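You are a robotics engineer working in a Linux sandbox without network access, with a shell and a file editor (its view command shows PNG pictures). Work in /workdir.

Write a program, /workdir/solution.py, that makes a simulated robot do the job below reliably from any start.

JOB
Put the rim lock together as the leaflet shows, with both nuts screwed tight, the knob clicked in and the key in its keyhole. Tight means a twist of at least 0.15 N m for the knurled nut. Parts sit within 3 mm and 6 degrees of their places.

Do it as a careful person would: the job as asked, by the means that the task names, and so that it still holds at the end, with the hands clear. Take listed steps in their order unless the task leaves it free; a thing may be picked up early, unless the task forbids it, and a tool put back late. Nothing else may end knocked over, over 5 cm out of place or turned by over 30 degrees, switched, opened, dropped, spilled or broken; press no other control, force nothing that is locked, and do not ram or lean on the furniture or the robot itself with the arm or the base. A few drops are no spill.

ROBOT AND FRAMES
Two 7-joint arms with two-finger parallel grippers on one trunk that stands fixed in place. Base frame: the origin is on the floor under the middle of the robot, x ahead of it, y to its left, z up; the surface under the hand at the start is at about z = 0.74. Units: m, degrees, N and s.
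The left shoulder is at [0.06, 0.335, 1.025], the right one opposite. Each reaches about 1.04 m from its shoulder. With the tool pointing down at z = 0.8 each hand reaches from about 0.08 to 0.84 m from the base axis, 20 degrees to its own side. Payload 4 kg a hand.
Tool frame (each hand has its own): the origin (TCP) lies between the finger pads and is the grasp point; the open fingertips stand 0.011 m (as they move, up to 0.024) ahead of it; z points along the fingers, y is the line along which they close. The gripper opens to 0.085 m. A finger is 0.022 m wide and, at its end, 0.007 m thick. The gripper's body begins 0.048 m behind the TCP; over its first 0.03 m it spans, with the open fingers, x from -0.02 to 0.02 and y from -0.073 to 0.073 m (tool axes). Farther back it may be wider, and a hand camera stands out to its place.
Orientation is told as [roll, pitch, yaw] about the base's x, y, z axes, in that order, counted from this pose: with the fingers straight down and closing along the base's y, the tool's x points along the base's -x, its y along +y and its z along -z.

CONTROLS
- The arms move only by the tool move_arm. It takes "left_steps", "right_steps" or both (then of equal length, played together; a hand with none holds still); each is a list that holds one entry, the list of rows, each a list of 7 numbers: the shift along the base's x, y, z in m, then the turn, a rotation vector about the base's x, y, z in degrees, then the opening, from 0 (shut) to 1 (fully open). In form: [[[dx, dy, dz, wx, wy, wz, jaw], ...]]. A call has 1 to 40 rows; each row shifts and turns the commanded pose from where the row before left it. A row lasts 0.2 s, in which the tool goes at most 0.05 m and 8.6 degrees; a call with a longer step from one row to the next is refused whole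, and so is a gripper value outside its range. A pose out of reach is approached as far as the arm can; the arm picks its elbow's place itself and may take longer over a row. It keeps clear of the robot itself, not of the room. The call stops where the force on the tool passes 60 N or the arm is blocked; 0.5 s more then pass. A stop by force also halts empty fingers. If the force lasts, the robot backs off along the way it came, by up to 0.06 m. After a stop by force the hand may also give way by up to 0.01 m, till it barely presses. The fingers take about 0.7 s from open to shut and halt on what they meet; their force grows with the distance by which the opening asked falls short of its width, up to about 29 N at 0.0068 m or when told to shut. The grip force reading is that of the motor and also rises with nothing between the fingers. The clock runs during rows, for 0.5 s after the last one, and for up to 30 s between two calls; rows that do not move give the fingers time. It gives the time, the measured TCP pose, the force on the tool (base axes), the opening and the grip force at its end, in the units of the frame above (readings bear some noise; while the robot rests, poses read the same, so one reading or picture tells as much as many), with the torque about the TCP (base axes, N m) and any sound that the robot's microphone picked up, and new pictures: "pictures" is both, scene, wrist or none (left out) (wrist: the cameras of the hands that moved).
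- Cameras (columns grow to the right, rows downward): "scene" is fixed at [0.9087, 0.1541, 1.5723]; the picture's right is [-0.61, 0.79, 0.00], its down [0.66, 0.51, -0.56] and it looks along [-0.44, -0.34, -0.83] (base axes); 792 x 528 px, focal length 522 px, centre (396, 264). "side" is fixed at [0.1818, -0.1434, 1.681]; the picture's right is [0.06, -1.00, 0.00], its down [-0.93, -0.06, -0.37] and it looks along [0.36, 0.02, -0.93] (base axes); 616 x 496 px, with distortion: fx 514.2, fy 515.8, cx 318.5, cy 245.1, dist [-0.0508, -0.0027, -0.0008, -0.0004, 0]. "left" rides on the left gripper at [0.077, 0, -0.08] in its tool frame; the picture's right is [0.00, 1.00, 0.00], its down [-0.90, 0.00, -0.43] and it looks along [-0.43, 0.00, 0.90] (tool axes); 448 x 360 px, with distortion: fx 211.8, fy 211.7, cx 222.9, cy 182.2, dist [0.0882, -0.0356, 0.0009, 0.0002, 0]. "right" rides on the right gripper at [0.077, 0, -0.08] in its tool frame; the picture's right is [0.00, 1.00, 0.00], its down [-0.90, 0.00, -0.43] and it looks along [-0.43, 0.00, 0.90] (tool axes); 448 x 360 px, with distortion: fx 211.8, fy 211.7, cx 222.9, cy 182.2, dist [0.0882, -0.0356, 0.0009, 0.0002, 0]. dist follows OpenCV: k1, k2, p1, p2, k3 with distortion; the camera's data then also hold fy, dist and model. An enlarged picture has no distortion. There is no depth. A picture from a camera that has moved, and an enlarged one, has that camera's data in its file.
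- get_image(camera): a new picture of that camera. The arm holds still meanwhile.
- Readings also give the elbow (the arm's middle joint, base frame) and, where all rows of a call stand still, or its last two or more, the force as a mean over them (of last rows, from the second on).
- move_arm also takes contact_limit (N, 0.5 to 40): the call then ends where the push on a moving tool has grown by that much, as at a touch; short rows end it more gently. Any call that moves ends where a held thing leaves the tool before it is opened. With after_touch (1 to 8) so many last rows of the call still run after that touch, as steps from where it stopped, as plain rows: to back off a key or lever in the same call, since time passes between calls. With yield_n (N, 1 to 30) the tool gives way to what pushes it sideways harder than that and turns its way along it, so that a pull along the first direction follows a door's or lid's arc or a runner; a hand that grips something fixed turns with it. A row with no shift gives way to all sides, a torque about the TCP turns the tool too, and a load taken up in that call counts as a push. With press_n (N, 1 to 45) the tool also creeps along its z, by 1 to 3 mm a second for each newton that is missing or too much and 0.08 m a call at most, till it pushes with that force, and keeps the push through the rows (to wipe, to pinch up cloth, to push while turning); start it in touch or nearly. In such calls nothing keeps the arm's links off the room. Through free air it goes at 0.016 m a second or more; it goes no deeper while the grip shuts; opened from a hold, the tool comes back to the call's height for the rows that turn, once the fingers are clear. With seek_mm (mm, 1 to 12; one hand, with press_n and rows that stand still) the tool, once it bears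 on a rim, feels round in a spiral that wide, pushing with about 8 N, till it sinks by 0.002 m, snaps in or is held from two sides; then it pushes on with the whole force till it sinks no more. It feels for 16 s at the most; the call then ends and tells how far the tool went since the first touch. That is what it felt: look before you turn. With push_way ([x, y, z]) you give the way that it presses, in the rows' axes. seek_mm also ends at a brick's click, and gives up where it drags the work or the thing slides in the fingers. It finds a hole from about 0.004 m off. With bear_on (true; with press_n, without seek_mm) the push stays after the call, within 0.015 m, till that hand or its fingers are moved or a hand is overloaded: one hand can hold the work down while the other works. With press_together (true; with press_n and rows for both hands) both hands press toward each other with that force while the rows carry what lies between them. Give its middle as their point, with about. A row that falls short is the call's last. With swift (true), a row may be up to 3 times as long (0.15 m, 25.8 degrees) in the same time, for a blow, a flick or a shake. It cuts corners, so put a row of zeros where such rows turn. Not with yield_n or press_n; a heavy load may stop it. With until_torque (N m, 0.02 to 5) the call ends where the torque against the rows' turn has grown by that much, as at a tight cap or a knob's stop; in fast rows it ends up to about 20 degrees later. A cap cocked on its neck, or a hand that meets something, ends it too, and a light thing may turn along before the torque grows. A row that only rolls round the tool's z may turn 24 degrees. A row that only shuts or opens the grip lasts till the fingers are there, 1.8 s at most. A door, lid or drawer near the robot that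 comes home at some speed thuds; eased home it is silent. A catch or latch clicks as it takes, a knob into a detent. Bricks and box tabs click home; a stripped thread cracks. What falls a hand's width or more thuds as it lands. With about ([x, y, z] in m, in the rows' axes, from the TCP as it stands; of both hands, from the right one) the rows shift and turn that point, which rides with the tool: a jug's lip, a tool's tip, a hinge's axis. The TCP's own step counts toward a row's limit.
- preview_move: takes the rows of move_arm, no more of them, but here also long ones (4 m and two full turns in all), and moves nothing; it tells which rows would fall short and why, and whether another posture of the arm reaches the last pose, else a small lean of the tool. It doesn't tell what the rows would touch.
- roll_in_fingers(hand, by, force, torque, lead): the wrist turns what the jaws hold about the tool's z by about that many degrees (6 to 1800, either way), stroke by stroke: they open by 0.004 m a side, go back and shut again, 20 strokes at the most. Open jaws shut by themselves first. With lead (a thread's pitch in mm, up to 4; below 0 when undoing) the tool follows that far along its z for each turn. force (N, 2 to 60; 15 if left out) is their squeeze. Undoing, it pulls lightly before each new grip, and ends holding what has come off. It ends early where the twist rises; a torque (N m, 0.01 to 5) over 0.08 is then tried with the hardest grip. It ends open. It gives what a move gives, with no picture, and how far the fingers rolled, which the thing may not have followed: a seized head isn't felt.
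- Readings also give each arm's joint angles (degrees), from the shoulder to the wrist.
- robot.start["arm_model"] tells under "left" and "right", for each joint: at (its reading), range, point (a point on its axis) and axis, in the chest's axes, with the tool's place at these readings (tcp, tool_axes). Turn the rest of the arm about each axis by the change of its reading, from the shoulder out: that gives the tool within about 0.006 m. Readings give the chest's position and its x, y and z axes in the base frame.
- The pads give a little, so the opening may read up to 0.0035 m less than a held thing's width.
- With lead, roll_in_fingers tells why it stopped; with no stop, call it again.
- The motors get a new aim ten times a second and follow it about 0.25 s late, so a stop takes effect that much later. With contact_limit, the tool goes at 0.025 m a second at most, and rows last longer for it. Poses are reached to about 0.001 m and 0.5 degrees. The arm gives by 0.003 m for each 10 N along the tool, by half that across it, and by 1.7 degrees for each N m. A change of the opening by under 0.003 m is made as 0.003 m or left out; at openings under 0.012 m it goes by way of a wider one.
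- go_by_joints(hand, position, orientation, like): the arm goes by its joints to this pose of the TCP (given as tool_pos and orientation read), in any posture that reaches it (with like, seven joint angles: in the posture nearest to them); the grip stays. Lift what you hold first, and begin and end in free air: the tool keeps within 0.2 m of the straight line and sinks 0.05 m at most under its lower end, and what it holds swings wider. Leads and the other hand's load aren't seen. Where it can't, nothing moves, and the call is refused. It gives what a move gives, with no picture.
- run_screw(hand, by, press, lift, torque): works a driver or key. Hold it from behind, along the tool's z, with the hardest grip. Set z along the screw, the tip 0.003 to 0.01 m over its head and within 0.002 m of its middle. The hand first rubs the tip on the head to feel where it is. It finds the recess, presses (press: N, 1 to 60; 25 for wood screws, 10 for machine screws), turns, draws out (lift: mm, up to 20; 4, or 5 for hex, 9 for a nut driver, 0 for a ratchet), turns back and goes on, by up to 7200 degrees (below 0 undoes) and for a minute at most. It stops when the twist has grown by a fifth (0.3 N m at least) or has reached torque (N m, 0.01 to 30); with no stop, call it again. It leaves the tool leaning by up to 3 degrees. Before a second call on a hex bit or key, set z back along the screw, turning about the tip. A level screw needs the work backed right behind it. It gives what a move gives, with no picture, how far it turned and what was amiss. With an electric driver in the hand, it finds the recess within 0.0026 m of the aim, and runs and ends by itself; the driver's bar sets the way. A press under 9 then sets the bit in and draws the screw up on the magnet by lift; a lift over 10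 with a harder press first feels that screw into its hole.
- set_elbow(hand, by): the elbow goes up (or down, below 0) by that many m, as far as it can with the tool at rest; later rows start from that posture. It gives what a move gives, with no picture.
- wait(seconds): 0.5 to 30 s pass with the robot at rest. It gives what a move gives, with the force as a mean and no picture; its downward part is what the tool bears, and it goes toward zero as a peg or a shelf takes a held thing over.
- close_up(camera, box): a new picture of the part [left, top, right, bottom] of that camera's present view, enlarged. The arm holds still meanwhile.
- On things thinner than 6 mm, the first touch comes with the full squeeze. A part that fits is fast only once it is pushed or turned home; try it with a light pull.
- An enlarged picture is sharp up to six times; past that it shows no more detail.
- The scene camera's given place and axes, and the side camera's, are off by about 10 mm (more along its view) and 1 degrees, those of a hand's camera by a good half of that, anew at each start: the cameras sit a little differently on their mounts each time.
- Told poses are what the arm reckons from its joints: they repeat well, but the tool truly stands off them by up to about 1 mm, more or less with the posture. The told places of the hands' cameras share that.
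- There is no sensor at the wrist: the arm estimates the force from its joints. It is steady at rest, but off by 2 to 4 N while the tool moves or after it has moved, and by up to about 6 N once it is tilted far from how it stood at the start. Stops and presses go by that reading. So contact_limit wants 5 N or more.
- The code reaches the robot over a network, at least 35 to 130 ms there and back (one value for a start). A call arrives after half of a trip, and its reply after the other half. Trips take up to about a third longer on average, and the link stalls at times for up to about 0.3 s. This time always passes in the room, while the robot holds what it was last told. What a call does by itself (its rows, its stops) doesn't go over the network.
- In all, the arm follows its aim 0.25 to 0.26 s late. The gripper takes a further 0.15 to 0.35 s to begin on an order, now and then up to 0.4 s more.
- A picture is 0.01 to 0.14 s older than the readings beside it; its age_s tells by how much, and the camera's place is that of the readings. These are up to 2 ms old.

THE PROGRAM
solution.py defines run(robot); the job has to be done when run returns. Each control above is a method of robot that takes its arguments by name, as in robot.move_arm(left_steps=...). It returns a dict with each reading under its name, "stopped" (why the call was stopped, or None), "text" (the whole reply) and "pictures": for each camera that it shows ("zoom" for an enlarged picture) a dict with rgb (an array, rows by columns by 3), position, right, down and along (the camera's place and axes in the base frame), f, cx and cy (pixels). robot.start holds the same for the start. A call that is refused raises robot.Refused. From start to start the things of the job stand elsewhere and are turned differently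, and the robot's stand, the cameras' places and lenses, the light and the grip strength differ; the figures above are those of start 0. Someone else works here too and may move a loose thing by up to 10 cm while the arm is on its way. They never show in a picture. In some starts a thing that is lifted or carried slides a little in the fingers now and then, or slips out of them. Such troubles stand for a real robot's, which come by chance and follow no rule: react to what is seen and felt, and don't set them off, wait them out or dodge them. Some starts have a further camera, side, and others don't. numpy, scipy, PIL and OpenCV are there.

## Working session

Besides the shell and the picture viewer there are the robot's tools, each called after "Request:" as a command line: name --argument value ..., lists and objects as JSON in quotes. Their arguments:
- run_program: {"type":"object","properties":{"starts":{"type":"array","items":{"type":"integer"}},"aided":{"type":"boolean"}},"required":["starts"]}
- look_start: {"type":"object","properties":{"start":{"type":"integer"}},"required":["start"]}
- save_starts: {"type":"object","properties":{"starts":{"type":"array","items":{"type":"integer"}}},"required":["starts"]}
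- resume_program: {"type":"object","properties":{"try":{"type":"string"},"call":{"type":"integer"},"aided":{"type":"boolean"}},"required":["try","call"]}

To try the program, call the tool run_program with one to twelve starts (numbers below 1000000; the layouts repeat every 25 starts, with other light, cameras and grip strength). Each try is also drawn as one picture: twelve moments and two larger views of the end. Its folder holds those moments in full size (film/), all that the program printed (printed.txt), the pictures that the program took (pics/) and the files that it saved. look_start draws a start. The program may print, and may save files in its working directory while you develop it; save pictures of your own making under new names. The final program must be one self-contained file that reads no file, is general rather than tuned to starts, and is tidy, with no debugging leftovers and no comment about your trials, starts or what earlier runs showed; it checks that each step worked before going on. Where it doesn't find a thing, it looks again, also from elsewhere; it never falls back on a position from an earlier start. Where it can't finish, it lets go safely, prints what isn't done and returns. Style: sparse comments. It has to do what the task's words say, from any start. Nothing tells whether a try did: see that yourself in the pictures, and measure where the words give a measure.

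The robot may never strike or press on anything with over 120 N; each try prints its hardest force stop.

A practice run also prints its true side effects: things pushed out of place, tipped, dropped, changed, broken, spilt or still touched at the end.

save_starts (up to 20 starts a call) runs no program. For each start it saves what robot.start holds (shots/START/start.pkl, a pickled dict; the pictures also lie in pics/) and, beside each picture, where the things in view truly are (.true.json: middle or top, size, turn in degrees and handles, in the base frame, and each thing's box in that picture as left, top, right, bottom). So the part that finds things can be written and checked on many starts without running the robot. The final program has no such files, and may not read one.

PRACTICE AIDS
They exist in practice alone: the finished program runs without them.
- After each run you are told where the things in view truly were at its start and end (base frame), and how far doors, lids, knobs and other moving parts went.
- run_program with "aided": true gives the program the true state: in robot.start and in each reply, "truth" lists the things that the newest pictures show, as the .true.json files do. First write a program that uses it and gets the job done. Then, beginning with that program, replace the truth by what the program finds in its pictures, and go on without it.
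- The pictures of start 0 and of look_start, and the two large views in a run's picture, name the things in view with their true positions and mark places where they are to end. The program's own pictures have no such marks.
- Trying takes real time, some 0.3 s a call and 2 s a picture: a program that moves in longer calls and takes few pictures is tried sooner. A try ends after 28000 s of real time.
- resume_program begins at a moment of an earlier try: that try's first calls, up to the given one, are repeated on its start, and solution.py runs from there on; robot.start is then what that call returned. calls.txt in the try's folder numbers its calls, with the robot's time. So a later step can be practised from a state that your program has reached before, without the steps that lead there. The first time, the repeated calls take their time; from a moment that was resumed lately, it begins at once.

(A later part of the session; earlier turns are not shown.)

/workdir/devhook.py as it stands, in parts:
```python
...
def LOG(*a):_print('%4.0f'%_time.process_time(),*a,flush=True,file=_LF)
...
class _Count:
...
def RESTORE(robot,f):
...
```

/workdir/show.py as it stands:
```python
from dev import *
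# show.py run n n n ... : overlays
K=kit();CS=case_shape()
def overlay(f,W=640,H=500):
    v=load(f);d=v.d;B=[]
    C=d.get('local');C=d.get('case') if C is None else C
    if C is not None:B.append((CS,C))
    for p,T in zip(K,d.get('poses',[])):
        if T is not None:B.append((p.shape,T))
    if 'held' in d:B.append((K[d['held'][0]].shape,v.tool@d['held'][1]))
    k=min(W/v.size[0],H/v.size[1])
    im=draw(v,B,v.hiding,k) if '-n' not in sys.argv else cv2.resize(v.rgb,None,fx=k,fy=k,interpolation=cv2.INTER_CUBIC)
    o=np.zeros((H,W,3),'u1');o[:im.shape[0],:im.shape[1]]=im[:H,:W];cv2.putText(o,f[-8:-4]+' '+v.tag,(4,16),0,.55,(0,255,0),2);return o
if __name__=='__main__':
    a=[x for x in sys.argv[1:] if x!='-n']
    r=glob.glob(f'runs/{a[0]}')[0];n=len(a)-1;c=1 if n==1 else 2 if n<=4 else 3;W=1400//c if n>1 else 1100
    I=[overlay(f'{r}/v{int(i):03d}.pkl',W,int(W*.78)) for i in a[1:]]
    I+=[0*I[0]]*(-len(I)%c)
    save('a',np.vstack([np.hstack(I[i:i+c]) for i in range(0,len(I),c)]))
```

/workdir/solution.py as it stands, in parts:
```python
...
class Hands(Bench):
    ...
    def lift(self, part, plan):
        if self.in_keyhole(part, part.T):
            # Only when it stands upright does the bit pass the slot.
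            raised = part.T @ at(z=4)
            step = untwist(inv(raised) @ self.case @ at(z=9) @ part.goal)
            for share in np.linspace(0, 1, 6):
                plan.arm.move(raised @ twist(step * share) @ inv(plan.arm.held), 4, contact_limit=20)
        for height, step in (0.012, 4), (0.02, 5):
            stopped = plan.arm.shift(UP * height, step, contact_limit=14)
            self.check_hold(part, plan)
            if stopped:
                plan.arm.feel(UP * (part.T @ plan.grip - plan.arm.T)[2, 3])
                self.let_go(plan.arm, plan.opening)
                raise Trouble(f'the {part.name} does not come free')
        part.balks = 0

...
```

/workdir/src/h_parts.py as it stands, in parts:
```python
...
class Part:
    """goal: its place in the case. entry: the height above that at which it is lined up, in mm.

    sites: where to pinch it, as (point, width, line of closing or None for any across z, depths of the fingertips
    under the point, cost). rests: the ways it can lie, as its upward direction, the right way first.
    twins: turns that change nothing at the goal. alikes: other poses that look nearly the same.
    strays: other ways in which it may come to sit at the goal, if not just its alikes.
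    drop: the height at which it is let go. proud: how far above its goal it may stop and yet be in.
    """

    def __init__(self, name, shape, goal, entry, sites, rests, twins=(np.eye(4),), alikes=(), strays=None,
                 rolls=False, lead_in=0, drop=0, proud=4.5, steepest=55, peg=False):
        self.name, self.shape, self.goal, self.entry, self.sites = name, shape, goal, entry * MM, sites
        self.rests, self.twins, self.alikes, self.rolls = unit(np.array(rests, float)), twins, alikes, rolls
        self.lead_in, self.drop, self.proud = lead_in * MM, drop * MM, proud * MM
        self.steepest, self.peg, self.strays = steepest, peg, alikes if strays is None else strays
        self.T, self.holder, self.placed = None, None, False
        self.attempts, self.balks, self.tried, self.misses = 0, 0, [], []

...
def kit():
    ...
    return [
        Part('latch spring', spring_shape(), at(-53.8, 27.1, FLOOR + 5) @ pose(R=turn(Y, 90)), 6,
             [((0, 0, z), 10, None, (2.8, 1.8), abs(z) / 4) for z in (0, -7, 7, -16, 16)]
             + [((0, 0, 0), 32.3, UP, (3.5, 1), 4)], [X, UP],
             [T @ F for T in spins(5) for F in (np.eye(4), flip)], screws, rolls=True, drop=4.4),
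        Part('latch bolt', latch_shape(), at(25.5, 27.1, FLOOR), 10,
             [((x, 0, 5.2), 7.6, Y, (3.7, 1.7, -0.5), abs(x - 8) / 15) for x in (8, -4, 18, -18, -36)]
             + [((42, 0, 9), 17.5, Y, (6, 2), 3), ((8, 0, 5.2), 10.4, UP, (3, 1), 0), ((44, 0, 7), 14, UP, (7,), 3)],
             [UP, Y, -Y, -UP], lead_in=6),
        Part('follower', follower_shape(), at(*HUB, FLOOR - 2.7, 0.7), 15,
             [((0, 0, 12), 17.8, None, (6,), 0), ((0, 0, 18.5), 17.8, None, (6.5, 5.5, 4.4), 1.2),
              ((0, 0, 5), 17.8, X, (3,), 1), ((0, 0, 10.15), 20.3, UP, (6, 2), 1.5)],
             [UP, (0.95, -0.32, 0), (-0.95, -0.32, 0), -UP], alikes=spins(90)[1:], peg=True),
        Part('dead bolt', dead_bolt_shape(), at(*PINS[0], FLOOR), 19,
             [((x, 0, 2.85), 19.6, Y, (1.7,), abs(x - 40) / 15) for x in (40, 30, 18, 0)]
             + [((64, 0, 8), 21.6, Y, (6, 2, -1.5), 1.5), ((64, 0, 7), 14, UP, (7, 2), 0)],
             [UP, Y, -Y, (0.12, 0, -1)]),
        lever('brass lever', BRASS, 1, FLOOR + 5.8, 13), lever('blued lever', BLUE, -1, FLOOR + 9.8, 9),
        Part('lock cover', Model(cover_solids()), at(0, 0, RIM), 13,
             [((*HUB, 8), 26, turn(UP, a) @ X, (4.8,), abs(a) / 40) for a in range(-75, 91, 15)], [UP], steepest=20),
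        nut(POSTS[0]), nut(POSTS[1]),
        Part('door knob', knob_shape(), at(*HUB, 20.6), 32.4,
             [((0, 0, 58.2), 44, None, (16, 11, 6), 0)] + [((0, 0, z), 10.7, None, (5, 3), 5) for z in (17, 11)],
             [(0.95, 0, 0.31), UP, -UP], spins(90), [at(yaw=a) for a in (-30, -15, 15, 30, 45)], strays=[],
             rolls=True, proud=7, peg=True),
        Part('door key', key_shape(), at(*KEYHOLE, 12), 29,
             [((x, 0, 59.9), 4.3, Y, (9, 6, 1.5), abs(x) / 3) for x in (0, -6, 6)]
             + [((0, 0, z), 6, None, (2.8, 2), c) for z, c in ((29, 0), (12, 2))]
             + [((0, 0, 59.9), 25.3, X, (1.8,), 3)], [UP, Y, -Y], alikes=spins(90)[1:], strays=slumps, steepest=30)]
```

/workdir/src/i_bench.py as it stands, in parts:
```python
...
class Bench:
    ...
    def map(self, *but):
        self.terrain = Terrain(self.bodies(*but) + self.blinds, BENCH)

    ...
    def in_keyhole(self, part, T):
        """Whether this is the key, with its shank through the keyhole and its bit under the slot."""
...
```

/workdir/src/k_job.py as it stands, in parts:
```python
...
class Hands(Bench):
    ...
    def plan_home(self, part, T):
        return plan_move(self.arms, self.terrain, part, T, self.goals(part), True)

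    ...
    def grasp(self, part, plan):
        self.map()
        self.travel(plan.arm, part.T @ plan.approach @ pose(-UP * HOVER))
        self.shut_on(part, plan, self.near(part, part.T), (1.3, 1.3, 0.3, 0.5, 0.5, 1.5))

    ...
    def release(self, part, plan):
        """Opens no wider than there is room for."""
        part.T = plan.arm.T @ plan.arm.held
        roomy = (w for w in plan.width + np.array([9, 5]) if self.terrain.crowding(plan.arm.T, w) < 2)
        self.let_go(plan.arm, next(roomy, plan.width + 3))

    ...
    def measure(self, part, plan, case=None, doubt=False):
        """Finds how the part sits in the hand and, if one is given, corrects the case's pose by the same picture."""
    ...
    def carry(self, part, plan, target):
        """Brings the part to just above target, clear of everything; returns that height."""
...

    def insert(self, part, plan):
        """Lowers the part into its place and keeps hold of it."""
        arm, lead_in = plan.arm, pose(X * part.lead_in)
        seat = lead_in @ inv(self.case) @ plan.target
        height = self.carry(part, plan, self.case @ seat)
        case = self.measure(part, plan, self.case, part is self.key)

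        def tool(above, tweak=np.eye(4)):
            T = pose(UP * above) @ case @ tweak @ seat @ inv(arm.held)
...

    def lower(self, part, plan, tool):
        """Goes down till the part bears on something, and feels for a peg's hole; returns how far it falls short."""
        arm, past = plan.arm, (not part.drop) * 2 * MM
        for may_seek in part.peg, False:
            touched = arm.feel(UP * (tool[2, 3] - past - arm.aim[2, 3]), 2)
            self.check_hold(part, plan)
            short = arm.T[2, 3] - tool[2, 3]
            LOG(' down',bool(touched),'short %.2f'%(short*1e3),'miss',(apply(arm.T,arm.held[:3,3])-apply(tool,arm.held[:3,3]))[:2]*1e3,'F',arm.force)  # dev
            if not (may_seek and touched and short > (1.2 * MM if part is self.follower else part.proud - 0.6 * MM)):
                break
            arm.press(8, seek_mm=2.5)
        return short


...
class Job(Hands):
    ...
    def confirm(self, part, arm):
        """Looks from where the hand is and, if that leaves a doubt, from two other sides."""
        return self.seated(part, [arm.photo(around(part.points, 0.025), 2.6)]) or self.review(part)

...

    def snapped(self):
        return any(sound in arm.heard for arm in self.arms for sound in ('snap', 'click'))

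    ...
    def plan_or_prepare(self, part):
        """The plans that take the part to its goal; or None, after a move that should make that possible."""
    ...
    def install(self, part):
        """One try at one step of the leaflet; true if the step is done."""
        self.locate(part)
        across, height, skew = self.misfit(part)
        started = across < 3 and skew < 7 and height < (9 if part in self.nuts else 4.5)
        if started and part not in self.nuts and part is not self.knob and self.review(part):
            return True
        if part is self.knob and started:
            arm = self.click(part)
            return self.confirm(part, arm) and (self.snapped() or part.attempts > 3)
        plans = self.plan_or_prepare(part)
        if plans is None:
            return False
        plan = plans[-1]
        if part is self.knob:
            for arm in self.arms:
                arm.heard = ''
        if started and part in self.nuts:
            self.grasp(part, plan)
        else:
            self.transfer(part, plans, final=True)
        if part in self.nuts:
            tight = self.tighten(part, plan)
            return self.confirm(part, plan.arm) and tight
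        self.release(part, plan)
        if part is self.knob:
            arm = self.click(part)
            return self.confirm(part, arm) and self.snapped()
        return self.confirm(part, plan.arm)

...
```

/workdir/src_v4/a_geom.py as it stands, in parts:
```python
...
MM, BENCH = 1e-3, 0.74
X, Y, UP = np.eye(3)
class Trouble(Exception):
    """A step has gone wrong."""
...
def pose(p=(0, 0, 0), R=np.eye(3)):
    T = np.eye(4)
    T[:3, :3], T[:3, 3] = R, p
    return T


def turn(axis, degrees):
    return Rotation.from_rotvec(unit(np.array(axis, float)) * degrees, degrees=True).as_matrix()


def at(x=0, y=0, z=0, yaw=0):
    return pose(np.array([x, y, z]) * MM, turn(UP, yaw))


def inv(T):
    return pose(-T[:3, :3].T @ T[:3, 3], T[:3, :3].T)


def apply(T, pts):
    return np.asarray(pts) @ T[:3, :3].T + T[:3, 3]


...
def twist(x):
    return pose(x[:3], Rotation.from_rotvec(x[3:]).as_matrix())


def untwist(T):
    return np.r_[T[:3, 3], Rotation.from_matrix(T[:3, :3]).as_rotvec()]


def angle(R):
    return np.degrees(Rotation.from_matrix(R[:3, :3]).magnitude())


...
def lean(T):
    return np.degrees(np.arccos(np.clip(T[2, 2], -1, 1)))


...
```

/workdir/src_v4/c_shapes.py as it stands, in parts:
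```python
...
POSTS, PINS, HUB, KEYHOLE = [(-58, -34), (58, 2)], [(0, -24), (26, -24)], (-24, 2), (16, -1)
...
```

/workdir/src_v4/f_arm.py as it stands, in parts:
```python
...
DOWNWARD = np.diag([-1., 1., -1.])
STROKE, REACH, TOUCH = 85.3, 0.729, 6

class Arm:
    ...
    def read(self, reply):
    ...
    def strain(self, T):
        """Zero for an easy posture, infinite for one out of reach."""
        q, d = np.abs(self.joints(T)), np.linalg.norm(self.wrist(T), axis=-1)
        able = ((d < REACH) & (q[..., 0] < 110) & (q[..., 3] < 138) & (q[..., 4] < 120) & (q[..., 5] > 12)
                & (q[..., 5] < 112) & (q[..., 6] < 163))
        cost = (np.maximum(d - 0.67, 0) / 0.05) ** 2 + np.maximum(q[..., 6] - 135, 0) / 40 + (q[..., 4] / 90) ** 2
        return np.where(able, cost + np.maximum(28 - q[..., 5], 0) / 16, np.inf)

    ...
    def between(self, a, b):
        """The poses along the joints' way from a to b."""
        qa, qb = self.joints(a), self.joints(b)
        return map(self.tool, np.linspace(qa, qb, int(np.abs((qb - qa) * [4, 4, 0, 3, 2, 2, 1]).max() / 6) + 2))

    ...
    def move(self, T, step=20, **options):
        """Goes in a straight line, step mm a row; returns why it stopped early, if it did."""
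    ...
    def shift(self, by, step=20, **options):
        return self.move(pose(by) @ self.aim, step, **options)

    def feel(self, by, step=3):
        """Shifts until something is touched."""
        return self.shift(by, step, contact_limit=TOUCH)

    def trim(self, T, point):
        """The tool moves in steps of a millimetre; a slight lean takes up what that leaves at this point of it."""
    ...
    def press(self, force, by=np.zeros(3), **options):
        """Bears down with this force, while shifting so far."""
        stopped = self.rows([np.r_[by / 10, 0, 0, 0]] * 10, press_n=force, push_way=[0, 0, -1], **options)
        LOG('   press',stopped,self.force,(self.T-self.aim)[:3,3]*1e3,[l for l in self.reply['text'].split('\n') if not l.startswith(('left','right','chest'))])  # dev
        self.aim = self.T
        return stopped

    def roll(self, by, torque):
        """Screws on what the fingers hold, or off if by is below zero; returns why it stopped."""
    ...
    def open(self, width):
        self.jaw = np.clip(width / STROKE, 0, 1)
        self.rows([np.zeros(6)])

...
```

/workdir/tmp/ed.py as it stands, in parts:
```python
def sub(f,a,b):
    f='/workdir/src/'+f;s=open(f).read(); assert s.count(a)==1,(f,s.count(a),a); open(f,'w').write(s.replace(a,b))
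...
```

View /workdir/tmp/a.png

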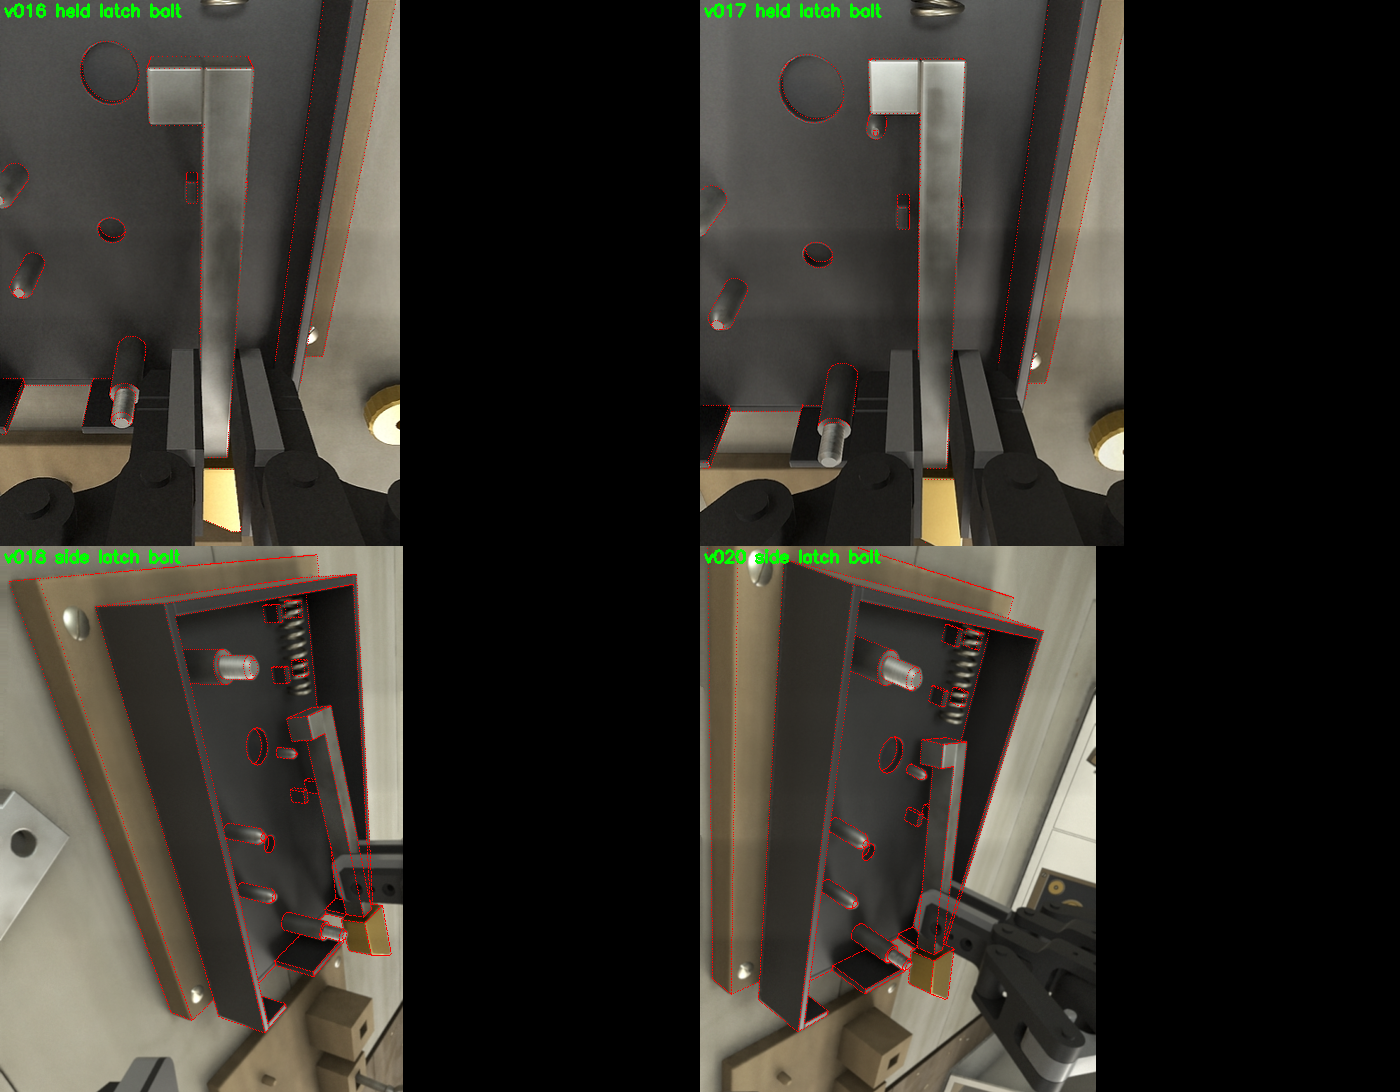

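```bash
cd /workdir; F='slid|  case |^ *[0-9]+ +[0-9]+ [0-9] \[|inspect .*\] ERR|hover'; p(){ awk -v a="SAVE $2" -v b="SAVE $3" '$0~a{f=1} $0~b{f=0} f' runs/021_start$1/log.txt | grep -vE "$F" | cut -c1-165; echo; }; p 9 "knurled" "door knob" | grep -E "SAVE|PLAN|ASIDE|PASS|roll|misfit|seated 0|down"; p 8 "knurled" "door knob"| grep -E "SAVE|PLAN|ASIDE|PASS|roll|misfit|seated 0|down";  p 1 "knurled" "door knob"| grep -E "SAVE|PLAN|ASIDE|PASS|down"; p 3 "dead bolt" "brass"| grep -E "SAVE|PLAN|ASIDE|PASS|down";  p 5 "follower" "brass" | grep -E "SAVE|PLAN|ASIDE|PASS|down|!!|inspect|stopped"; p 11 "latch bolt" "follower" | grep -vE "held|trim"
```

```text
  73 == SAVE knurled nut call 461 clock 152.7 570.0
  74  misfit knurled nut [196.46 149.88 -37.79] 0.4
  74 PLAN knurled nut right 1.7 open 25.2 34.2 tilts 0 0 skew 0 tip [0.  0.  3.5] to [-58.   -34.    44.45] [-0.  0.  1.]
  75  down True short 4.81 miss [-0.19  0.34] F [-0.7  0.9  0. ]
  75    roll 1800 None [623.5 -31.4 808.5] 35.3 [-1.3 -0.8 -1.5] ['clock: 672.4', 'fingers rolled: 990.0', 'strokes: 6']
  75    roll 1800 None [623.2 -31.5 807. ] 35.3 [-0.1 -0.1 -0.6] ['clock: 743.8', 'fingers rolled: 890.0', 'strokes: 6']
  75    roll 1800 the twist at the wrist rose to the torque asked for [623.  -31.7 805.8] 35.3 [-0.1  0.5 -2.2] ['clock: 782.8', 'fingers rolled: 309.0', 'strokes: 4
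  75  misfit knurled nut [ 0.14 -0.62 -0.2 ] 0.8
  75  seated 0.84
  75 == SAVE knurled nut call 496 clock 152.7 787.0
  76  misfit knurled nut [ 17.18  64.9  -35.16] 31.4
  78 ASIDE knurled nut right 3.9 open 25.2 34.2 tilts 15 18 skew 0 tip [5.43 4.96 8.9 ] to [ 100.   -130.      6.58] [0. 0. 1.]
  78 == SAVE knurled nut call 522 clock 152.7 832.1
  79  misfit knurled nut [  42.22 -131.8   -37.8 ] 0.4
  79 PLAN knurled nut right 0.2 open 25.2 34.2 tilts 0 0 skew 0 tip [-0.  -0.   3.5] to [58.    2.   44.45] [-0. -0.  1.]
  80  down True short 5.75 miss [-0.95  0.42] F [-0.4 -0.3 -0.3]
  80    roll 1800 None [ 658.9 -147.9  808.5] 35.3 [ 0.4 -0.5 -1.8] ['clock: 940.0', 'fingers rolled: 970.0', 'strokes: 6']
  80    roll 1800 None [ 659.1 -147.8  805.6] 35.3 [-0.4  1.2 -1.8] ['clock: 1010.8', 'fingers rolled: 900.0', 'strokes: 6']
  80    roll 1800 the twist at the wrist rose to the torque asked for [ 658.6 -147.2  804.7] 35.3 [-0.5  0.2 -1.7] ['clock: 1049.6', 'fingers rolled: 310.0', 'stroke
  81  misfit knurled nut [-0.07 -0.67 -0.05] 0.5
  81  seated 0.87
  79 == SAVE knurled nut call 540 clock 534.1 660.7
  80  misfit knurled nut [225.12 -75.   -37.8 ] 0.6
  80 PLAN knurled nut right 0.4 open 25.2 34.2 tilts 1 0 skew 0 tip [-0.  -0.   3.5] to [-58.   -34.    44.45] [ 0. -0.  1.]
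  81  down True short 6.19 miss [0.77 0.26] F [0.  2.2 3.5]
  81    roll 1800 None [673.3 -82.2 808.7] 38.1 [-0.3 -0.9  1.4] ['clock: 752.6', 'fingers rolled: 750.0', 'strokes: 5']
  81    roll 1800 None [673.4 -81.9 807.2] 38.1 [-0.4  0.   0.9] ['clock: 811.7', 'fingers rolled: 730.0', 'strokes: 5']
  81    roll 1800 the twist at the wrist rose to the torque asked for [673.1 -82.  805.8] 37.6 [0.1 0.6 0. ] ['clock: 888.4', 'fingers rolled: 720.0', 'strokes: 7', 
  81  misfit knurled nut [0.07 0.65 0.45] 1.0
  81  seated 0.68
  81 == SAVE knurled nut call 577 clock 534.1 892.7
  82  misfit knurled nut [ 38.77  98.65 -37.66] 0.6
  84 ASIDE knurled nut right 1.0 open 25.2 34.2 tilts 9 9 skew 0 tip [0.06 0.52 5.22] to [ 100.   -130.01    6.51] [0. 0. 1.]
  84 == SAVE knurled nut call 604 clock 534.1 932.5
  86  misfit knurled nut [  42.22 -131.41  -37.83] 0.7
  86 PLAN knurled nut right 0.4 open 25.2 34.2 tilts 1 0 skew 0 tip [0.  0.  3.5] to [58.    2.   44.45] [ 0. -0.  1.]
  87  down True short 5.88 miss [ 0.41 -0.13] F [-0.9  0.8  0.4]
  87    roll 1800 None [ 708.3 -197.9  808.1] 37.6 [-0.6  0.5  0.4] ['clock: 1033.3', 'fingers rolled: 980.0', 'strokes: 6']
  87    roll 1800 None [ 709.  -198.1  806.2] 35.6 [-0.3 -0.3  0.8] ['clock: 1105.0', 'fingers rolled: 900.0', 'strokes: 6']
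  87    roll 1800 the twist at the wrist rose to the torque asked for [ 709.1 -198.2  805.2] 35.6 [0.4 1.4 0.7] ['clock: 1144.3', 'fingers rolled: 326.0', 'strokes: 
  87  misfit knurled nut [0.07 0.66 0.52] 1.0
  87  seated 0.84
  82 == SAVE knurled nut call 523 clock 682.2 486.2
  85 ASIDE knurled nut right 2.2 open 25.2 34.2 tilts 18 18 skew 0 tip [1.36 5.1  6.9 ] to [  20.   -130.      6.45] [0. 0. 1.]
  85 == SAVE knurled nut call 551 clock 701.2 730.6
  86 PLAN knurled nut left 0.5 open 25.2 34.2 tilts 0 0 skew 0 tip [0.  0.  3.5] to [-58.   -34.    44.45] [-0. -0.  1.]
  87  down True short 5.82 miss [ 0.14 -0.  ] F [-1.3  0.8  0.8]
  87 == SAVE knurled nut call 587 clock 959.2 743.9
  91 ASIDE knurled nut left 1.2 open 25.2 34.2 tilts 9 9 skew 0 tip [0.29 0.43 5.22] to [ -60.   -130.      6.46] [0. 0. 1.]
  92 == SAVE knurled nut call 616 clock 1002.7 743.9
  93 PLAN knurled nut right 0.7 open 25.2 34.2 tilts 0 0 skew 0 tip [0.  0.  3.5] to [58.    2.   44.45] [ 0. -0.  1.]
  94  down True short 5.69 miss [-0.21 -0.32] F [-1.3  1.5  0.1]
  58 == SAVE dead bolt call 246 clock 360.5 145.8
  60 ASIDE dead bolt left 1.8 open 21.6 30.6 tilts 9 9 skew 0 tip [63.32  0.    3.72] to [ 240.   -150.      7.33] [0. 0. 1.]
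  60 == SAVE dead bolt call 277 clock 397.8 145.8
  61 PLAN dead bolt right 3.9 open 19.6 28.6 tilts 0 0 skew 0 tip [30.    0.    1.15] to [ 33.05 -24.    21.5 ] [ 0. -0.  1.]
  62  down False short 0.69 miss [ 0.53 -0.19] F [-0.6 -1.   2.1]
  82 == SAVE follower call 298 clock 423.3 350.5
  84  inspect follower 0.76 [-61.54  83.89   7.65] moved [-0.09  0.25 -1.93] up [-0.95 -0.3   0.  ] fall 0.1
 100 ASIDE follower left 2.2 open 17.8 26.8 tilts 18 18 skew 0 tip [ 2.48  0.78 25.26] to [ 240.   -130.     14.49] [-0.95 -0.32  0.  ]
 100 == SAVE follower call 326 clock 482.8 350.5
 102  inspect follower 0.85 [ 240.36 -129.74    7.51] moved [ 0.28  0.24 -0.67] up [-0.95 -0.32 -0.  ] fall 0.0
 107 ASIDE follower right 8.5 open 17.8 26.8 tilts 45 45 skew 0 tip [-2.15 -0.73  9.6 ] to [ 240.   -130.     10.19] [0. 0. 1.]
 108    stopped: stopped in row 10 (right hand): the force on the tool changed by as much as was asked; the commanded F [-0.4 -1.8  3.2]
 108 == SAVE follower call 355 clock 501.7 543.5
 108  inspect follower 0.81 [ 239.41 -130.11   10.42] moved [-0.39  0.63 -0.33] up [0. 0. 1.] fall 0.2
 109 PLAN follower right 2.3 open 17.8 26.8 tilts 0 0 skew 0 tip [ 0. -0. 12.] to [-24.06   6.65  21.95] [ 0. -0.  1.]
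 109    stopped: stopped in row 5 (right hand): the held thing left the tool; the commanded pose is now the measured  F [-0.5  0.9 -0.4]
 109 !! Trying again: the follower slipped out of the fingers.
 109 == SAVE follower call 371 clock 501.7 567.5
 110  inspect follower 0.74 [ 238.53 -132.21   10.39] moved [-1.63 -0.21  0.18] up [-0. -0.  1.] fall 0.2
 110 PLAN follower right 2.5 open 17.8 26.8 tilts 9 9 skew 0 tip [ 0.14  0.74 13.72] to [-24.06   6.65  21.95] [ 0. -0.  1.]
 111    stopped: stopped in row 9 (right hand): the force on the tool changed by as much as was asked; the commanded  F [ 0.8 -0.6  1.4]
 111  down True short 1.01 miss [-0.29 -0.43] F [ 0.8 -0.6  1.4]
 111 == SAVE dead bolt call 405 clock 501.7 612.5
 112  inspect dead bolt 0.75 [ 114.79 -178.88    7.56] moved [0.57 0.91 2.68] up [ 0.02 -0.01  1.  ] fall -0.2
 113  inspect door knob 0.66 [-20.93 -57.15  47.54] moved [-0.23  0.27  0.98] up [-0.    0.01  1.  ] fall 0.0
 113 ASIDE door knob right 3.9 open 44.0 53.0 tilts 36 36 skew 0 tip [ 2.61 -6.57 48.67] to [ -20.   -170.     22.81] [-0.35  0.88  0.31]
 114 == SAVE dead bolt call 446 clock 501.7 664.6
 115  inspect dead bolt 0.7 [ 114.93 -178.63    7.34] moved [ 0.25 -0.14 -0.22] up [ 0.01 -0.02  1.  ] fall -0.2
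 115 PLAN dead bolt right 3.2 open 19.6 28.6 tilts 1 0 skew 0 tip [30.    0.    1.15] to [ 33.05 -24.    21.5 ] [ 0. -0.  1.]
 116  down False short 0.79 miss [0.49 0.59] F [0.7 0.  3.7]
  57 == SAVE latch bolt call 151 clock 79.6 228.8
  58  inspect latch bolt 0.73 [ 174.82 -151.47    7.54] moved [ 0.09  0.43 -0.31] up [-0.01  0.01  1.  ] fall -0.1
  58  misfit latch bolt [ 150.27 -176.52  -13.96] 28.9
  58 PLAN latch bolt right 1.9 open 7.6 16.6 tilts 9 9 skew 0 tip [6.13 0.   3.22] to [24.55 25.05 21.5 ] [0. 0. 1.]
  58  closed 0.0 7.6 [-0.6   0.03  0.12 -0.1   0.03  0.09]
  58 !! Trying again: the latch bolt was not gripped.
  58 == SAVE latch bolt call 176 clock 79.6 255.4
  59  inspect latch bolt 0.74 [ 127.2  -123.99    7.71] moved [27.94 47.68  0.24] up [-0.01  0.01  1.  ] fall -0.0
  61  inspect latch bolt 0.71 [ 127.3  -124.12    7.41] moved [-0.13 -0.1  -0.3 ] up [-0.    0.01  1.  ] fall -0.0
  61  misfit latch bolt [ 102.75 -149.17  -14.09] 31.2
  61 PLAN latch bolt right 1.7 open 7.6 16.6 tilts 9 9 skew 0 tip [9.87 0.   3.22] to [24.55 25.05 21.5 ] [0. 0. 1.]
  61  closed 7.9 7.6 [ 0.83 -0.06 -0.03  0.18 -0.19  0.11]
  62  down False short 0.64 miss [0.03 0.17] F [-0.2 -0.1  4.9]
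  62       [v023 seated latch bolt] ERR [-0.55 -0.34  0.2 ] tilt 1/0 yaw -90/-90
  62  misfit latch bolt [-0.08 -0.62  0.92] 0.8
  62  seated 0.78
  65       [v024 seated latch spring] ERR [-0.02  3.41 -0.09] tilt 90/15 yaw 179/90
  65       [v025 seated latch spring] ERR [-0.02  3.41 -0.09] tilt 90/15 yaw 179/90
  65  misfit latch spring [-2.24  0.06  0.61] 0.4
  65  seated 0.58
  65 == SAVE latch spring call 252 clock 79.6 327.9
  82  inspect latch spring 0.63 [-54.79  27.08  19.54] moved [-0.07 -3.49 -0.63] up [-0.95 -0.31 -0.  ] fall 0.0
  82  misfit latch spring [-0.49 -0.02 -0.02] 0.2
  85       [v028 seated latch spring] ERR [ 0.12 -0.03 -0.27] tilt 90/15 yaw -180/90
  85       [v029 seated latch spring] ERR [ 0.12 -0.03 -0.27] tilt 90/15 yaw -180/90
  85  misfit latch spring [-0.51  0.19  0.43] 0.2
  85  seated 0.57
```

```bash
cd /workdir; python3 - <<'E'
exec(open('tmp/ed.py').read())
sub('f_arm.py',"""        self.aim = self.T
        return stopped

    def roll(""","""        self.aim = self.T if stopped else pose(-UP * GIVE * force) @ self.T

    def roll(""")
sub('f_arm.py',"STROKE, REACH, TOUCH = 85.3, 0.729, 6","STROKE, REACH, TOUCH, GIVE = 85.3, 0.729, 6, 0.3 * MM")
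between('k_job.py',"    def insert(self, part, plan):","    def lower(self",'''    def line_up(self, part, plan, case, seat, above, doubt):
        """Has a look, and puts the held part so far above seat; returns the case's pose and the tool's at the seat."""
        arm = plan.arm
        case = self.measure(part, plan, case, doubt)
        tool = case @ seat @ inv(arm.held)
        over = pose(UP * above) @ tool
        if np.isinf(arm.strain(over)) or angle(plan.grip @ arm.held) > (4 if part in self.nuts else 14):
            raise Trouble(f'the {part.name} has turned in the fingers')
        arm.move(over, 3)
        if part not in self.nuts:
            arm.trim(over, apply(arm.held, X * part.snug))
        return case, tool

    def insert(self, part, plan):
        """Lowers the part into its place and keeps hold of it."""
        arm, case, middle = plan.arm, self.case, pose(part.goal[:3, 3])
        seat = pose(X * part.lead_in) @ inv(case) @ plan.target
        height = self.carry(part, plan, case @ seat)
        tweaks = (0, 0, 0), (0, 0, 0), (0.6, 0.7, 8), (-0.6, -0.7, -8), (0.6, -0.7, 16), (-0.6, 0.7, -16)
        for attempt, (x, y, yaw) in enumerate(tweaks):
            tweaked = middle @ at(x, y, 0, yaw * (part is self.knob)) @ inv(middle) @ seat
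            if 'OFFSET' in globals():tweaked=at(*OFFSET.get(part.name,()))@tweaked  # dev
            case, tool = self.line_up(part, plan, case, tweaked, height, attempt == 1 or part is self.key)
            if not arm.feel(UP * (part.entry - height), 2):
                case, tool = self.line_up(part, plan, case, tweaked, part.entry, False)
                if self.lower(part, plan, tool) < part.proud:
                    if part.lead_in:
                        arm.shift(UP * 1.2 * MM - case[:3, 0] * part.lead_in, 1)
                    return
            arm.shift(UP * (tool[2, 3] + height - arm.aim[2, 3]), 3)
        raise Trouble(f'the {part.name} does not go in')

''')
sub('k_job.py',"""    def snapped(self):""","""    def stand_up(self, part):
        \"\"\"Rights the key where it has keeled over in its keyhole.\"\"\"
        self.map(part)
        plan = self.plan_home(part, part.T)
        if plan is None:
            raise Trouble(f'there is no way to grip the {part.name}')
        LOG('STAND UP',plan.arm.side,round(plan.cost,1),'tilts',round(180-lean(part.T@plan.approach)),round(180-lean(plan.target@plan.grip)))  # dev
        self.grasp(part, plan)
        raised = part.T @ at(z=3)
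        step = untwist(inv(raised) @ self.case @ at(z=5) @ part.goal)
        try:
            for share in np.linspace(0, 1, 6):
                plan.arm.move(raised @ twist(step * share) @ inv(plan.arm.held), 4, contact_limit=20)
            _, tool = self.line_up(part, plan, self.case, part.goal, 5 * MM, True)
            self.lower(part, plan, tool)
        finally:
            if plan.arm.held is not None:
                self.release(part, plan)
        return plan.arm

    def snapped(self):""")
sub('k_job.py',"""        plans = self.plan_or_prepare(part)
""","""        if self.in_keyhole(part, part.T):
            return self.confirm(part, self.stand_up(part))
        plans = self.plan_or_prepare(part)
""")
sub('h_parts.py',"rolls=False, lead_in=0,","rolls=False, lead_in=0, snug=0,")
sub('h_parts.py',"self.lead_in, self.drop, self.proud = lead_in * MM, drop * MM, proud * MM","self.lead_in, self.snug, self.drop, self.proud = np.array([lead_in, snug, drop, proud]) * MM")
sub('h_parts.py',"""    drop: the height""","""    lead_in: how far out along x it is lowered, to be slid home. snug: where along its x it has least play.
    drop: the height""")
sub('h_parts.py',"lead_in=6)","lead_in=6, snug=35)")
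sub('h_parts.py',"at(*KEYHOLE, 12), 29,","at(*KEYHOLE, 12) @ pose(R=turn(Y, 0.7)), 29,")
E
cat > tmp/main.py <<'E'

RESUME='/workdir/runs/021_start9/s0622.pkl';CALL=622
def run(robot):
    robot=_Count(robot,CALL); job=RESTORE(robot,RESUME); key=job.key;G=at(*KEYHOLE,12)
    def tr(tag,arm):
        r=robot.get_image(camera=arm.side); t=[x for x in r['truth'] if x['name']=='door key'][0]
        _print(tag,apply(inv(job.case),t['centre'])*1e3,'tilt',t['tilt'],'yaw',t['yaw'],t['foot_top_z'][0],'F',arm.force)
        return t['tilt']
    n=[0]
    def stand():
        for k in range(5):
            b=(0.7,0,1.4)[n[0]%3];n[0]+=1
            key.goal=G@pose(R=turn(Y,b))
            try:ok=job.install(key)
            except Trouble as e:ok=False;_print(e)
            tr('bias %s installed %s'%(b,ok),job.arms[1])
            if ok:return
        raise Trouble('no')
    stand()
    for k in range(9):
        key.T=job.case@G;job.map(key);plan=job.plan_home(key,key.T);arm=plan.arm
        job.grasp(key,plan);T0=job.case@G;held=inv(arm.T)@T0;key.tried=[]
        arm.move(pose(UP*MM)@T0@pose(R=turn(Y,4))@inv(held),3)
        job.release(key,plan);job.confirm(key,arm);stand()
E
./build devhook.py tmp/main.py
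```

```text
2187 solution.py
```

Request:
resume_program --try "021_start9" --call 622 --aided true

```text
start 9: the program ran to its end; ended at 2645 s after 1094 calls; force stops 0; side effects: none; picture: runs/025_start9/film.png
truly, at the start (base frame, m): latch bolt middle [0.516, -0.273, 0.747], turned 47.0 degrees; latch spring middle [0.559, 0.173, 0.745], turned 129.0 degrees; follower middle [0.627, 0.162, 0.75], turned -116.0 degrees; dead bolt middle [0.48, -0.136, 0.747], turned -112.0 degrees; brass lever middle [0.62, 0.1, 0.759], turned -90.0 degrees; blued lever middle [0.658, 0.1, 0.759], turned -90.0 degrees; lock cover middle [0.504, 0.066, 0.747], turned -165.0 degrees; door key middle [0.683, -0.284, 0.784], turned -90.0 degrees; knurled nut middle [0.724, -0.165, 0.749], turned -150.0 degrees; knurled nut middle [0.773, -0.228, 0.746], turned -109.0 degrees; door knob middle [0.575, -0.094, 0.755], turned 64.0 degrees; oak peg middle [0.52, 0.233, 0.767], turned -90.0 degrees; oak peg middle [0.52, 0.271, 0.767], turned -90.0 degrees; oak peg middle [0.52, 0.309, 0.767], turned -90.0 degrees; door board middle [0.612, 0.27, 0.781], turned -90.0 degrees; door board middle [0.652, 0.27, 0.781], turned -90.0 degrees
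truly, at the end (base frame, m): latch bolt middle [0.682, -0.114, 0.762], turned -90.0 degrees; lock cover middle [0.658, -0.09, 0.783], turned -90.0 degrees; door key middle [0.657, -0.104, 0.79], turned -91.0 degrees; knurled nut middle [0.659, -0.148, 0.784], turned 141.0 degrees; knurled nut middle [0.623, -0.032, 0.784], turned -124.0 degrees; door knob middle [0.659, -0.066, 0.796], turned 179.0 degrees; oak peg middle [0.52, 0.233, 0.767], turned -90.0 degrees; door board middle [0.612, 0.27, 0.781], turned -90.0 degrees; door board middle [0.652, 0.27, 0.781], turned -90.0 degrees; door board middle [0.692, 0.27, 0.781], turned -90.0 degrees; oak peg middle [0.52, 0.271, 0.767], turned -90.0 degrees; door board middle [0.732, 0.27, 0.781], turned -90.0 degrees; oak peg middle [0.52, 0.309, 0.767], turned -90.0 degrees; door stile middle [0.477, 0.59, 0.76], turned -90.0 degrees; lock leaflet middle [0.954, -0.08, 0.873], turned -84.0 degrees; door stile middle [0.537, 0.59, 0.76], turned -90.0 degrees
bias 0.7 installed False [29.2   2.06 45.12] tilt 42 yaw -99.0 0.75 F [-0.3 -1.  -1.3]
bias 0 installed False [28.2  -0.94 44.12] tilt 39 yaw -91.0 0.748 F [ 0.5 -2.8 -3.5]
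bias 1.4 installed False [29.2   0.06 44.12] tilt 39 yaw -91.0 0.748 F [-1.9 -1.9 -4.2]
bias 0.7 installed True [16.2   0.06 48.12] tilt 0 yaw -90.0 0.752 F [-0.1 -0.5 -1.3]
bias 0 installed True [16.2   0.06 48.12] tilt 0 yaw -90.0 0.752 F [-1.2 -1.4 -2.1]
bias 1.4 installed False [28.2   1.06 44.12] tilt 39 yaw -97.0 0.748 F [ 0.1 -0.9 -3.7]
bias 0.7 installed False [29.2  -0.94 44.12] tilt 39 yaw -89.0 0.748 F [-0.7 -1.2 -2.5]
bias 0 installed True [16.2   0.06 48.12] tilt 0 yaw -90.0 0.752 F [-1.5  0.4 -2. ]
bias 1.4 installed False [18.2   1.06 48.12] tilt 5 yaw -92.0 0.751 F [-2.2 -2.7  0.2]
bias 0.7 installed True [16.2   0.06 48.12] tilt 0 yaw -89.0 0.752 F [-1.3 -1.7 -1.7]
bias 0 installed False [13.2  -0.95 50.12] tilt 9 yaw -91.0 0.753 F [ 0.  -1.2 -3. ]
bias 1.4 installed False [14.2  -0.94 50.12] tilt 9 yaw -88.0 0.753 F [-1.8 -0.3 -0.8]
bias 0.7 installed True [16.2  -0.94 48.12] tilt 1 yaw -90.0 0.752 F [-1.4  1.  -2. ]
bias 0 installed True [16.2   0.06 48.12] tilt 0 yaw -90.0 0.752 F [ 0.   0.7 -2.7]
bias 1.4 installed False [28.2  -0.94 44.12] tilt 39 yaw -95.0 0.748 F [ 1.2 -1.8 -3.8]
bias 0.7 installed True [16.2   0.06 48.12] tilt 0 yaw -90.0 0.752 F [ 0.1 -1.6 -2.8]
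bias 0 installed True [16.2   0.06 48.12] tilt 0 yaw -90.0 0.752 F [-1.9  0.4 -2.9]
bias 1.4 installed True [16.2  -0.94 48.12] tilt 0 yaw -90.0 0.752 F [-1.8 -0.4 -1.3]
bias 0.7 installed True [14.2   0.06 50.12] tilt 9 yaw -91.0 0.753 F [ 0.  -1.3 -2.2]
```

```bash
cd /workdir; grep -E "STAND|side door|held door|  held|trim|down|seated|misfit|stopped" runs/025_start9/log.txt | cut -c1-130 | awk '/STAND/{print "";print;n=0;next} /misfit|seated 0/{if(n++>1)next} {print}' | tail -75; grep "slid" runs/025_start9/log.txt | tail -6
```

```text
  93       [v120 side door key] ERR tool [-0.16  0.48 -0.72] tilt 0/0 yaw -90/-90
  93  held 0.57 doubt [ 0.49 -0.05  0.12] [-0.04 -0.19 -0.15]
  93    trim [-0.58  0.85  0.  ]
  93  down False short -0.22 miss [0.3  0.79] F [-3.4 -0.8  2.5]
  93       [v121 seated door key] ERR [-1.3   0.65 -0.02] tilt 0/0 yaw -90/-90
  93  misfit door key [-0.45 -0.24  0.42] 0.2
  93  seated 0.66
  94       [v123 seated door key] ERR [-0.24 -0.48 -0.33] tilt 39/39 yaw -90/-90
  95       [v124 seated door key] ERR [-0.35 -0.63 -0.2 ] tilt 39/39 yaw -90/-90
  95       [v125 seated door key] ERR [-0.35 -0.63 -0.2 ] tilt 39/39 yaw -90/-90

 101 STAND UP right 2.2 tilts 22 17
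 101       [v129 held door key] ERR tool [-2.72  0.24 -1.26] tilt 8/1 yaw -90/-90
 102       [v130 side door key] ERR tool [-0.47  0.65 -1.82] tilt 5/1 yaw -90/-90
 102  held 0.47 doubt [-1.12 -0.36 -0.95] [ 0.27 -3.57 -0.05]
 102    trim [0.63 0.33 0.  ]
 102    stopped: stopped in row 4 (right hand): the force on the tool changed by as much as was asked; the commanded  F [-1.8 -1. 
 102  down True short 3.03 miss [ 0.76 -0.24] F [-1.8 -1.  -3. ]
 102       [v131 seated door key] ERR [-0.88 -0.15 -0.42] tilt 40/39 yaw -94/-95
 102  misfit door key [11.48 -0.82 -3.96] 38.5
 102  seated 0.57
 103       [v132 seated door key] ERR [-0.65 -0.17 -0.26] tilt 39/39 yaw -94/-95
 103       [v133 seated door key] ERR [-0.65 -0.17 -0.26] tilt 39/39 yaw -94/-95

 109 STAND UP right 2.3 tilts 22 17
 110       [v137 held door key] ERR tool [ 1.49 -0.07 -1.4 ] tilt 1/0 yaw -90/-90
 111       [v138 side door key] ERR tool [ 0.31 -0.23 -1.55] tilt 0/0 yaw -90/-90
 111  held 0.55 doubt [ 0.57 -0.01  0.21] [ 0.07 -0.3  -0.08]
 111    trim [-0.57 -0.29  0.  ]
 111  down False short -0.16 miss [0.  0.1] F [ 0.8 -1.   3.3]
 111       [v139 seated door key] ERR [-1.26 -0.31 -0.1 ] tilt 1/0 yaw -89/-90
 111  misfit door key [ 0.07 -0.21  0.35] 0.7
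 111  seated 0.6
 111       [v141 seated door key] ERR [-1.14 -0.3   0.04] tilt 39/39 yaw -89/-90
 112       [v142 seated door key] ERR [-0.92  0.02 -0.22] tilt 39/39 yaw -91/-90
 112       [v143 seated door key] ERR [-0.92  0.02 -0.22] tilt 39/39 yaw -91/-90

 117 STAND UP right 2.3 tilts 21 18
 118       [v147 held door key] ERR tool [-0.3  -0.31 -0.16] tilt 1/1 yaw -90/-90
 119       [v148 side door key] ERR tool [ 0.18 -0.36 -0.53] tilt 0/1 yaw -90/-90
 119  held 0.55 doubt [ 0.73 -0.04  0.15] [ 0.02 -0.23  0.17]
 119    trim [-0.61  0.8   0.  ]
 119  down False short -0.37 miss [0.47 0.24] F [-2.7 -0.7  1.5]
 119       [v149 seated door key] ERR [-1.11  0.41 -0.14] tilt 0/0 yaw -90/-90
 119  misfit door key [-0.21 -0.06  0.3 ] 0.5
 119  seated 0.73
 120       [v151 seated door key] ERR [-1.09  0.04 -0.5 ] tilt 39/39 yaw -90/-90
 121       [v152 seated door key] ERR [-1.14 -0.45  0.11] tilt 39/39 yaw -90/-90
 121       [v153 seated door key] ERR [-1.14 -0.45  0.11] tilt 39/39 yaw -90/-90

 125 STAND UP right 2.2 tilts 22 17
 126       [v157 held door key] ERR tool [-2.09  0.38 -1.79] tilt 8/2 yaw -90/-90
 126       [v158 side door key] ERR tool [ 0.88 -1.14 -0.31] tilt 2/2 yaw -90/-90
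 126  held 0.61 doubt [ 0.11 -0.5  -0.39] [ 0.61  0.01 -0.15]
 126    trim [ 0.87 -0.02  0.  ]
 126  down False short 0.24 miss [0.47 0.61] F [-1.3 -1.9  5.3]
 127       [v159 seated door key] ERR [-0.61 -0.29  0.47] tilt 1/0 yaw -90/-90
 127  misfit door key [-0.38 -0.55  0.92] 1.0
 127  seated 0.76
 127       [v161 seated door key] ERR [-0.62 -0.54 -0.19] tilt 40/39 yaw -90/-90
 128       [v162 seated door key] ERR [-0.58 -0.34 -0.03] tilt 39/39 yaw -92/-90
 128       [v163 seated door key] ERR [-0.58 -0.34 -0.03] tilt 39/39 yaw -92/-90

 133 STAND UP right 2.2 tilts 21 17
 133       [v167 held door key] ERR tool [ 0.87  0.14 -0.91] tilt 1/1 yaw -90/-90
 134       [v168 side door key] ERR tool [-0.54  0.21 -0.95] tilt 4/1 yaw -89/-90
 134  held 0.47 doubt [-2.45 -0.08 -0.06] [ 0.57 -3.05 -1.25]
 134    trim [0.62 0.16 0.  ]
 134    stopped: stopped in row 4 (right hand): the force on the tool changed by as much as was asked; the commanded  F [-0.5 -0.7
 134  down True short 2.05 miss [0.59 0.33] F [-0.5 -0.7 -2.6]
 134       [v169 seated door key] ERR [-0.73 -1.03  0.45] tilt 1/9 yaw -92/-91
 134  misfit door key [-1.2   0.32  2.89] 3.0
 134  seated 0.44
 135       [v170 seated door key] ERR [-1.2  -0.81 -1.22] tilt 0/9 yaw -91/-91
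 135       [v171 seated door key] ERR [-1.2  -0.81 -1.22] tilt 0/9 yaw -91/-91
 133    slid 0.45 [-0.72 -0.25 -0.33] [ 0.63  0.05 -0.13] 1.0
 133    slid 0.46 [-0.34 -0.22 -1.01] [ 0.66 -0.22  0.79] 1.5
 133    slid 0.45 [-0.91 -0.24 -0.28] [ 0.68 -0.19  0.34] 1.3
 134    slid2 0.43 [-0.35 -0.33 -0.27] [ 0.66 -0.16 -0.3 ] 1.0
 134    slid2 0.48 [-2.33 -0.27 -0.06] [ 0.62 -3.06  0.71] 4.5
 134    slid2 0.55 [-2.45 -0.08 -0.06] [ 0.57 -3.05 -1.25] 4.6
```

```bash
cd /workdir; export OMP_NUM_THREADS=1 OPENBLAS_NUM_THREADS=1; tail -12 runs/025_start9/log.txt | cut -c1-140; ./py show.py 025_start9 167 168 169 170 171 159
```

```text
 134    stopped: stopped in row 4 (right hand): the force on the tool changed by as much as was asked; the commanded  F [-0.5 -0.7 -2.6]
 134  down True short 2.05 miss [0.59 0.33] F [-0.5 -0.7 -2.6]
 134  case 0.56 [ 0.01  0.54  1.   -0.48 -0.   -0.  ]
 134       [v169 seated door key] ERR [-0.73 -1.03  0.45] tilt 1/9 yaw -92/-91
 134  misfit door key [-1.2   0.32  2.89] 3.0
 134  seated 0.44
 134  case 0.55 [-0.04  0.45  0.8  -0.41  0.02  0.06]
 134  case 0.8 [-0.12  0.85  0.19  0.05  0.02  0.09]
 135       [v170 seated door key] ERR [-1.2  -0.81 -1.22] tilt 0/9 yaw -91/-91
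 135       [v171 seated door key] ERR [-1.2  -0.81 -1.22] tilt 0/9 yaw -91/-91
 135  misfit door key [-1.42 -0.15  1.22] 1.5
 135  seated 0.37
```

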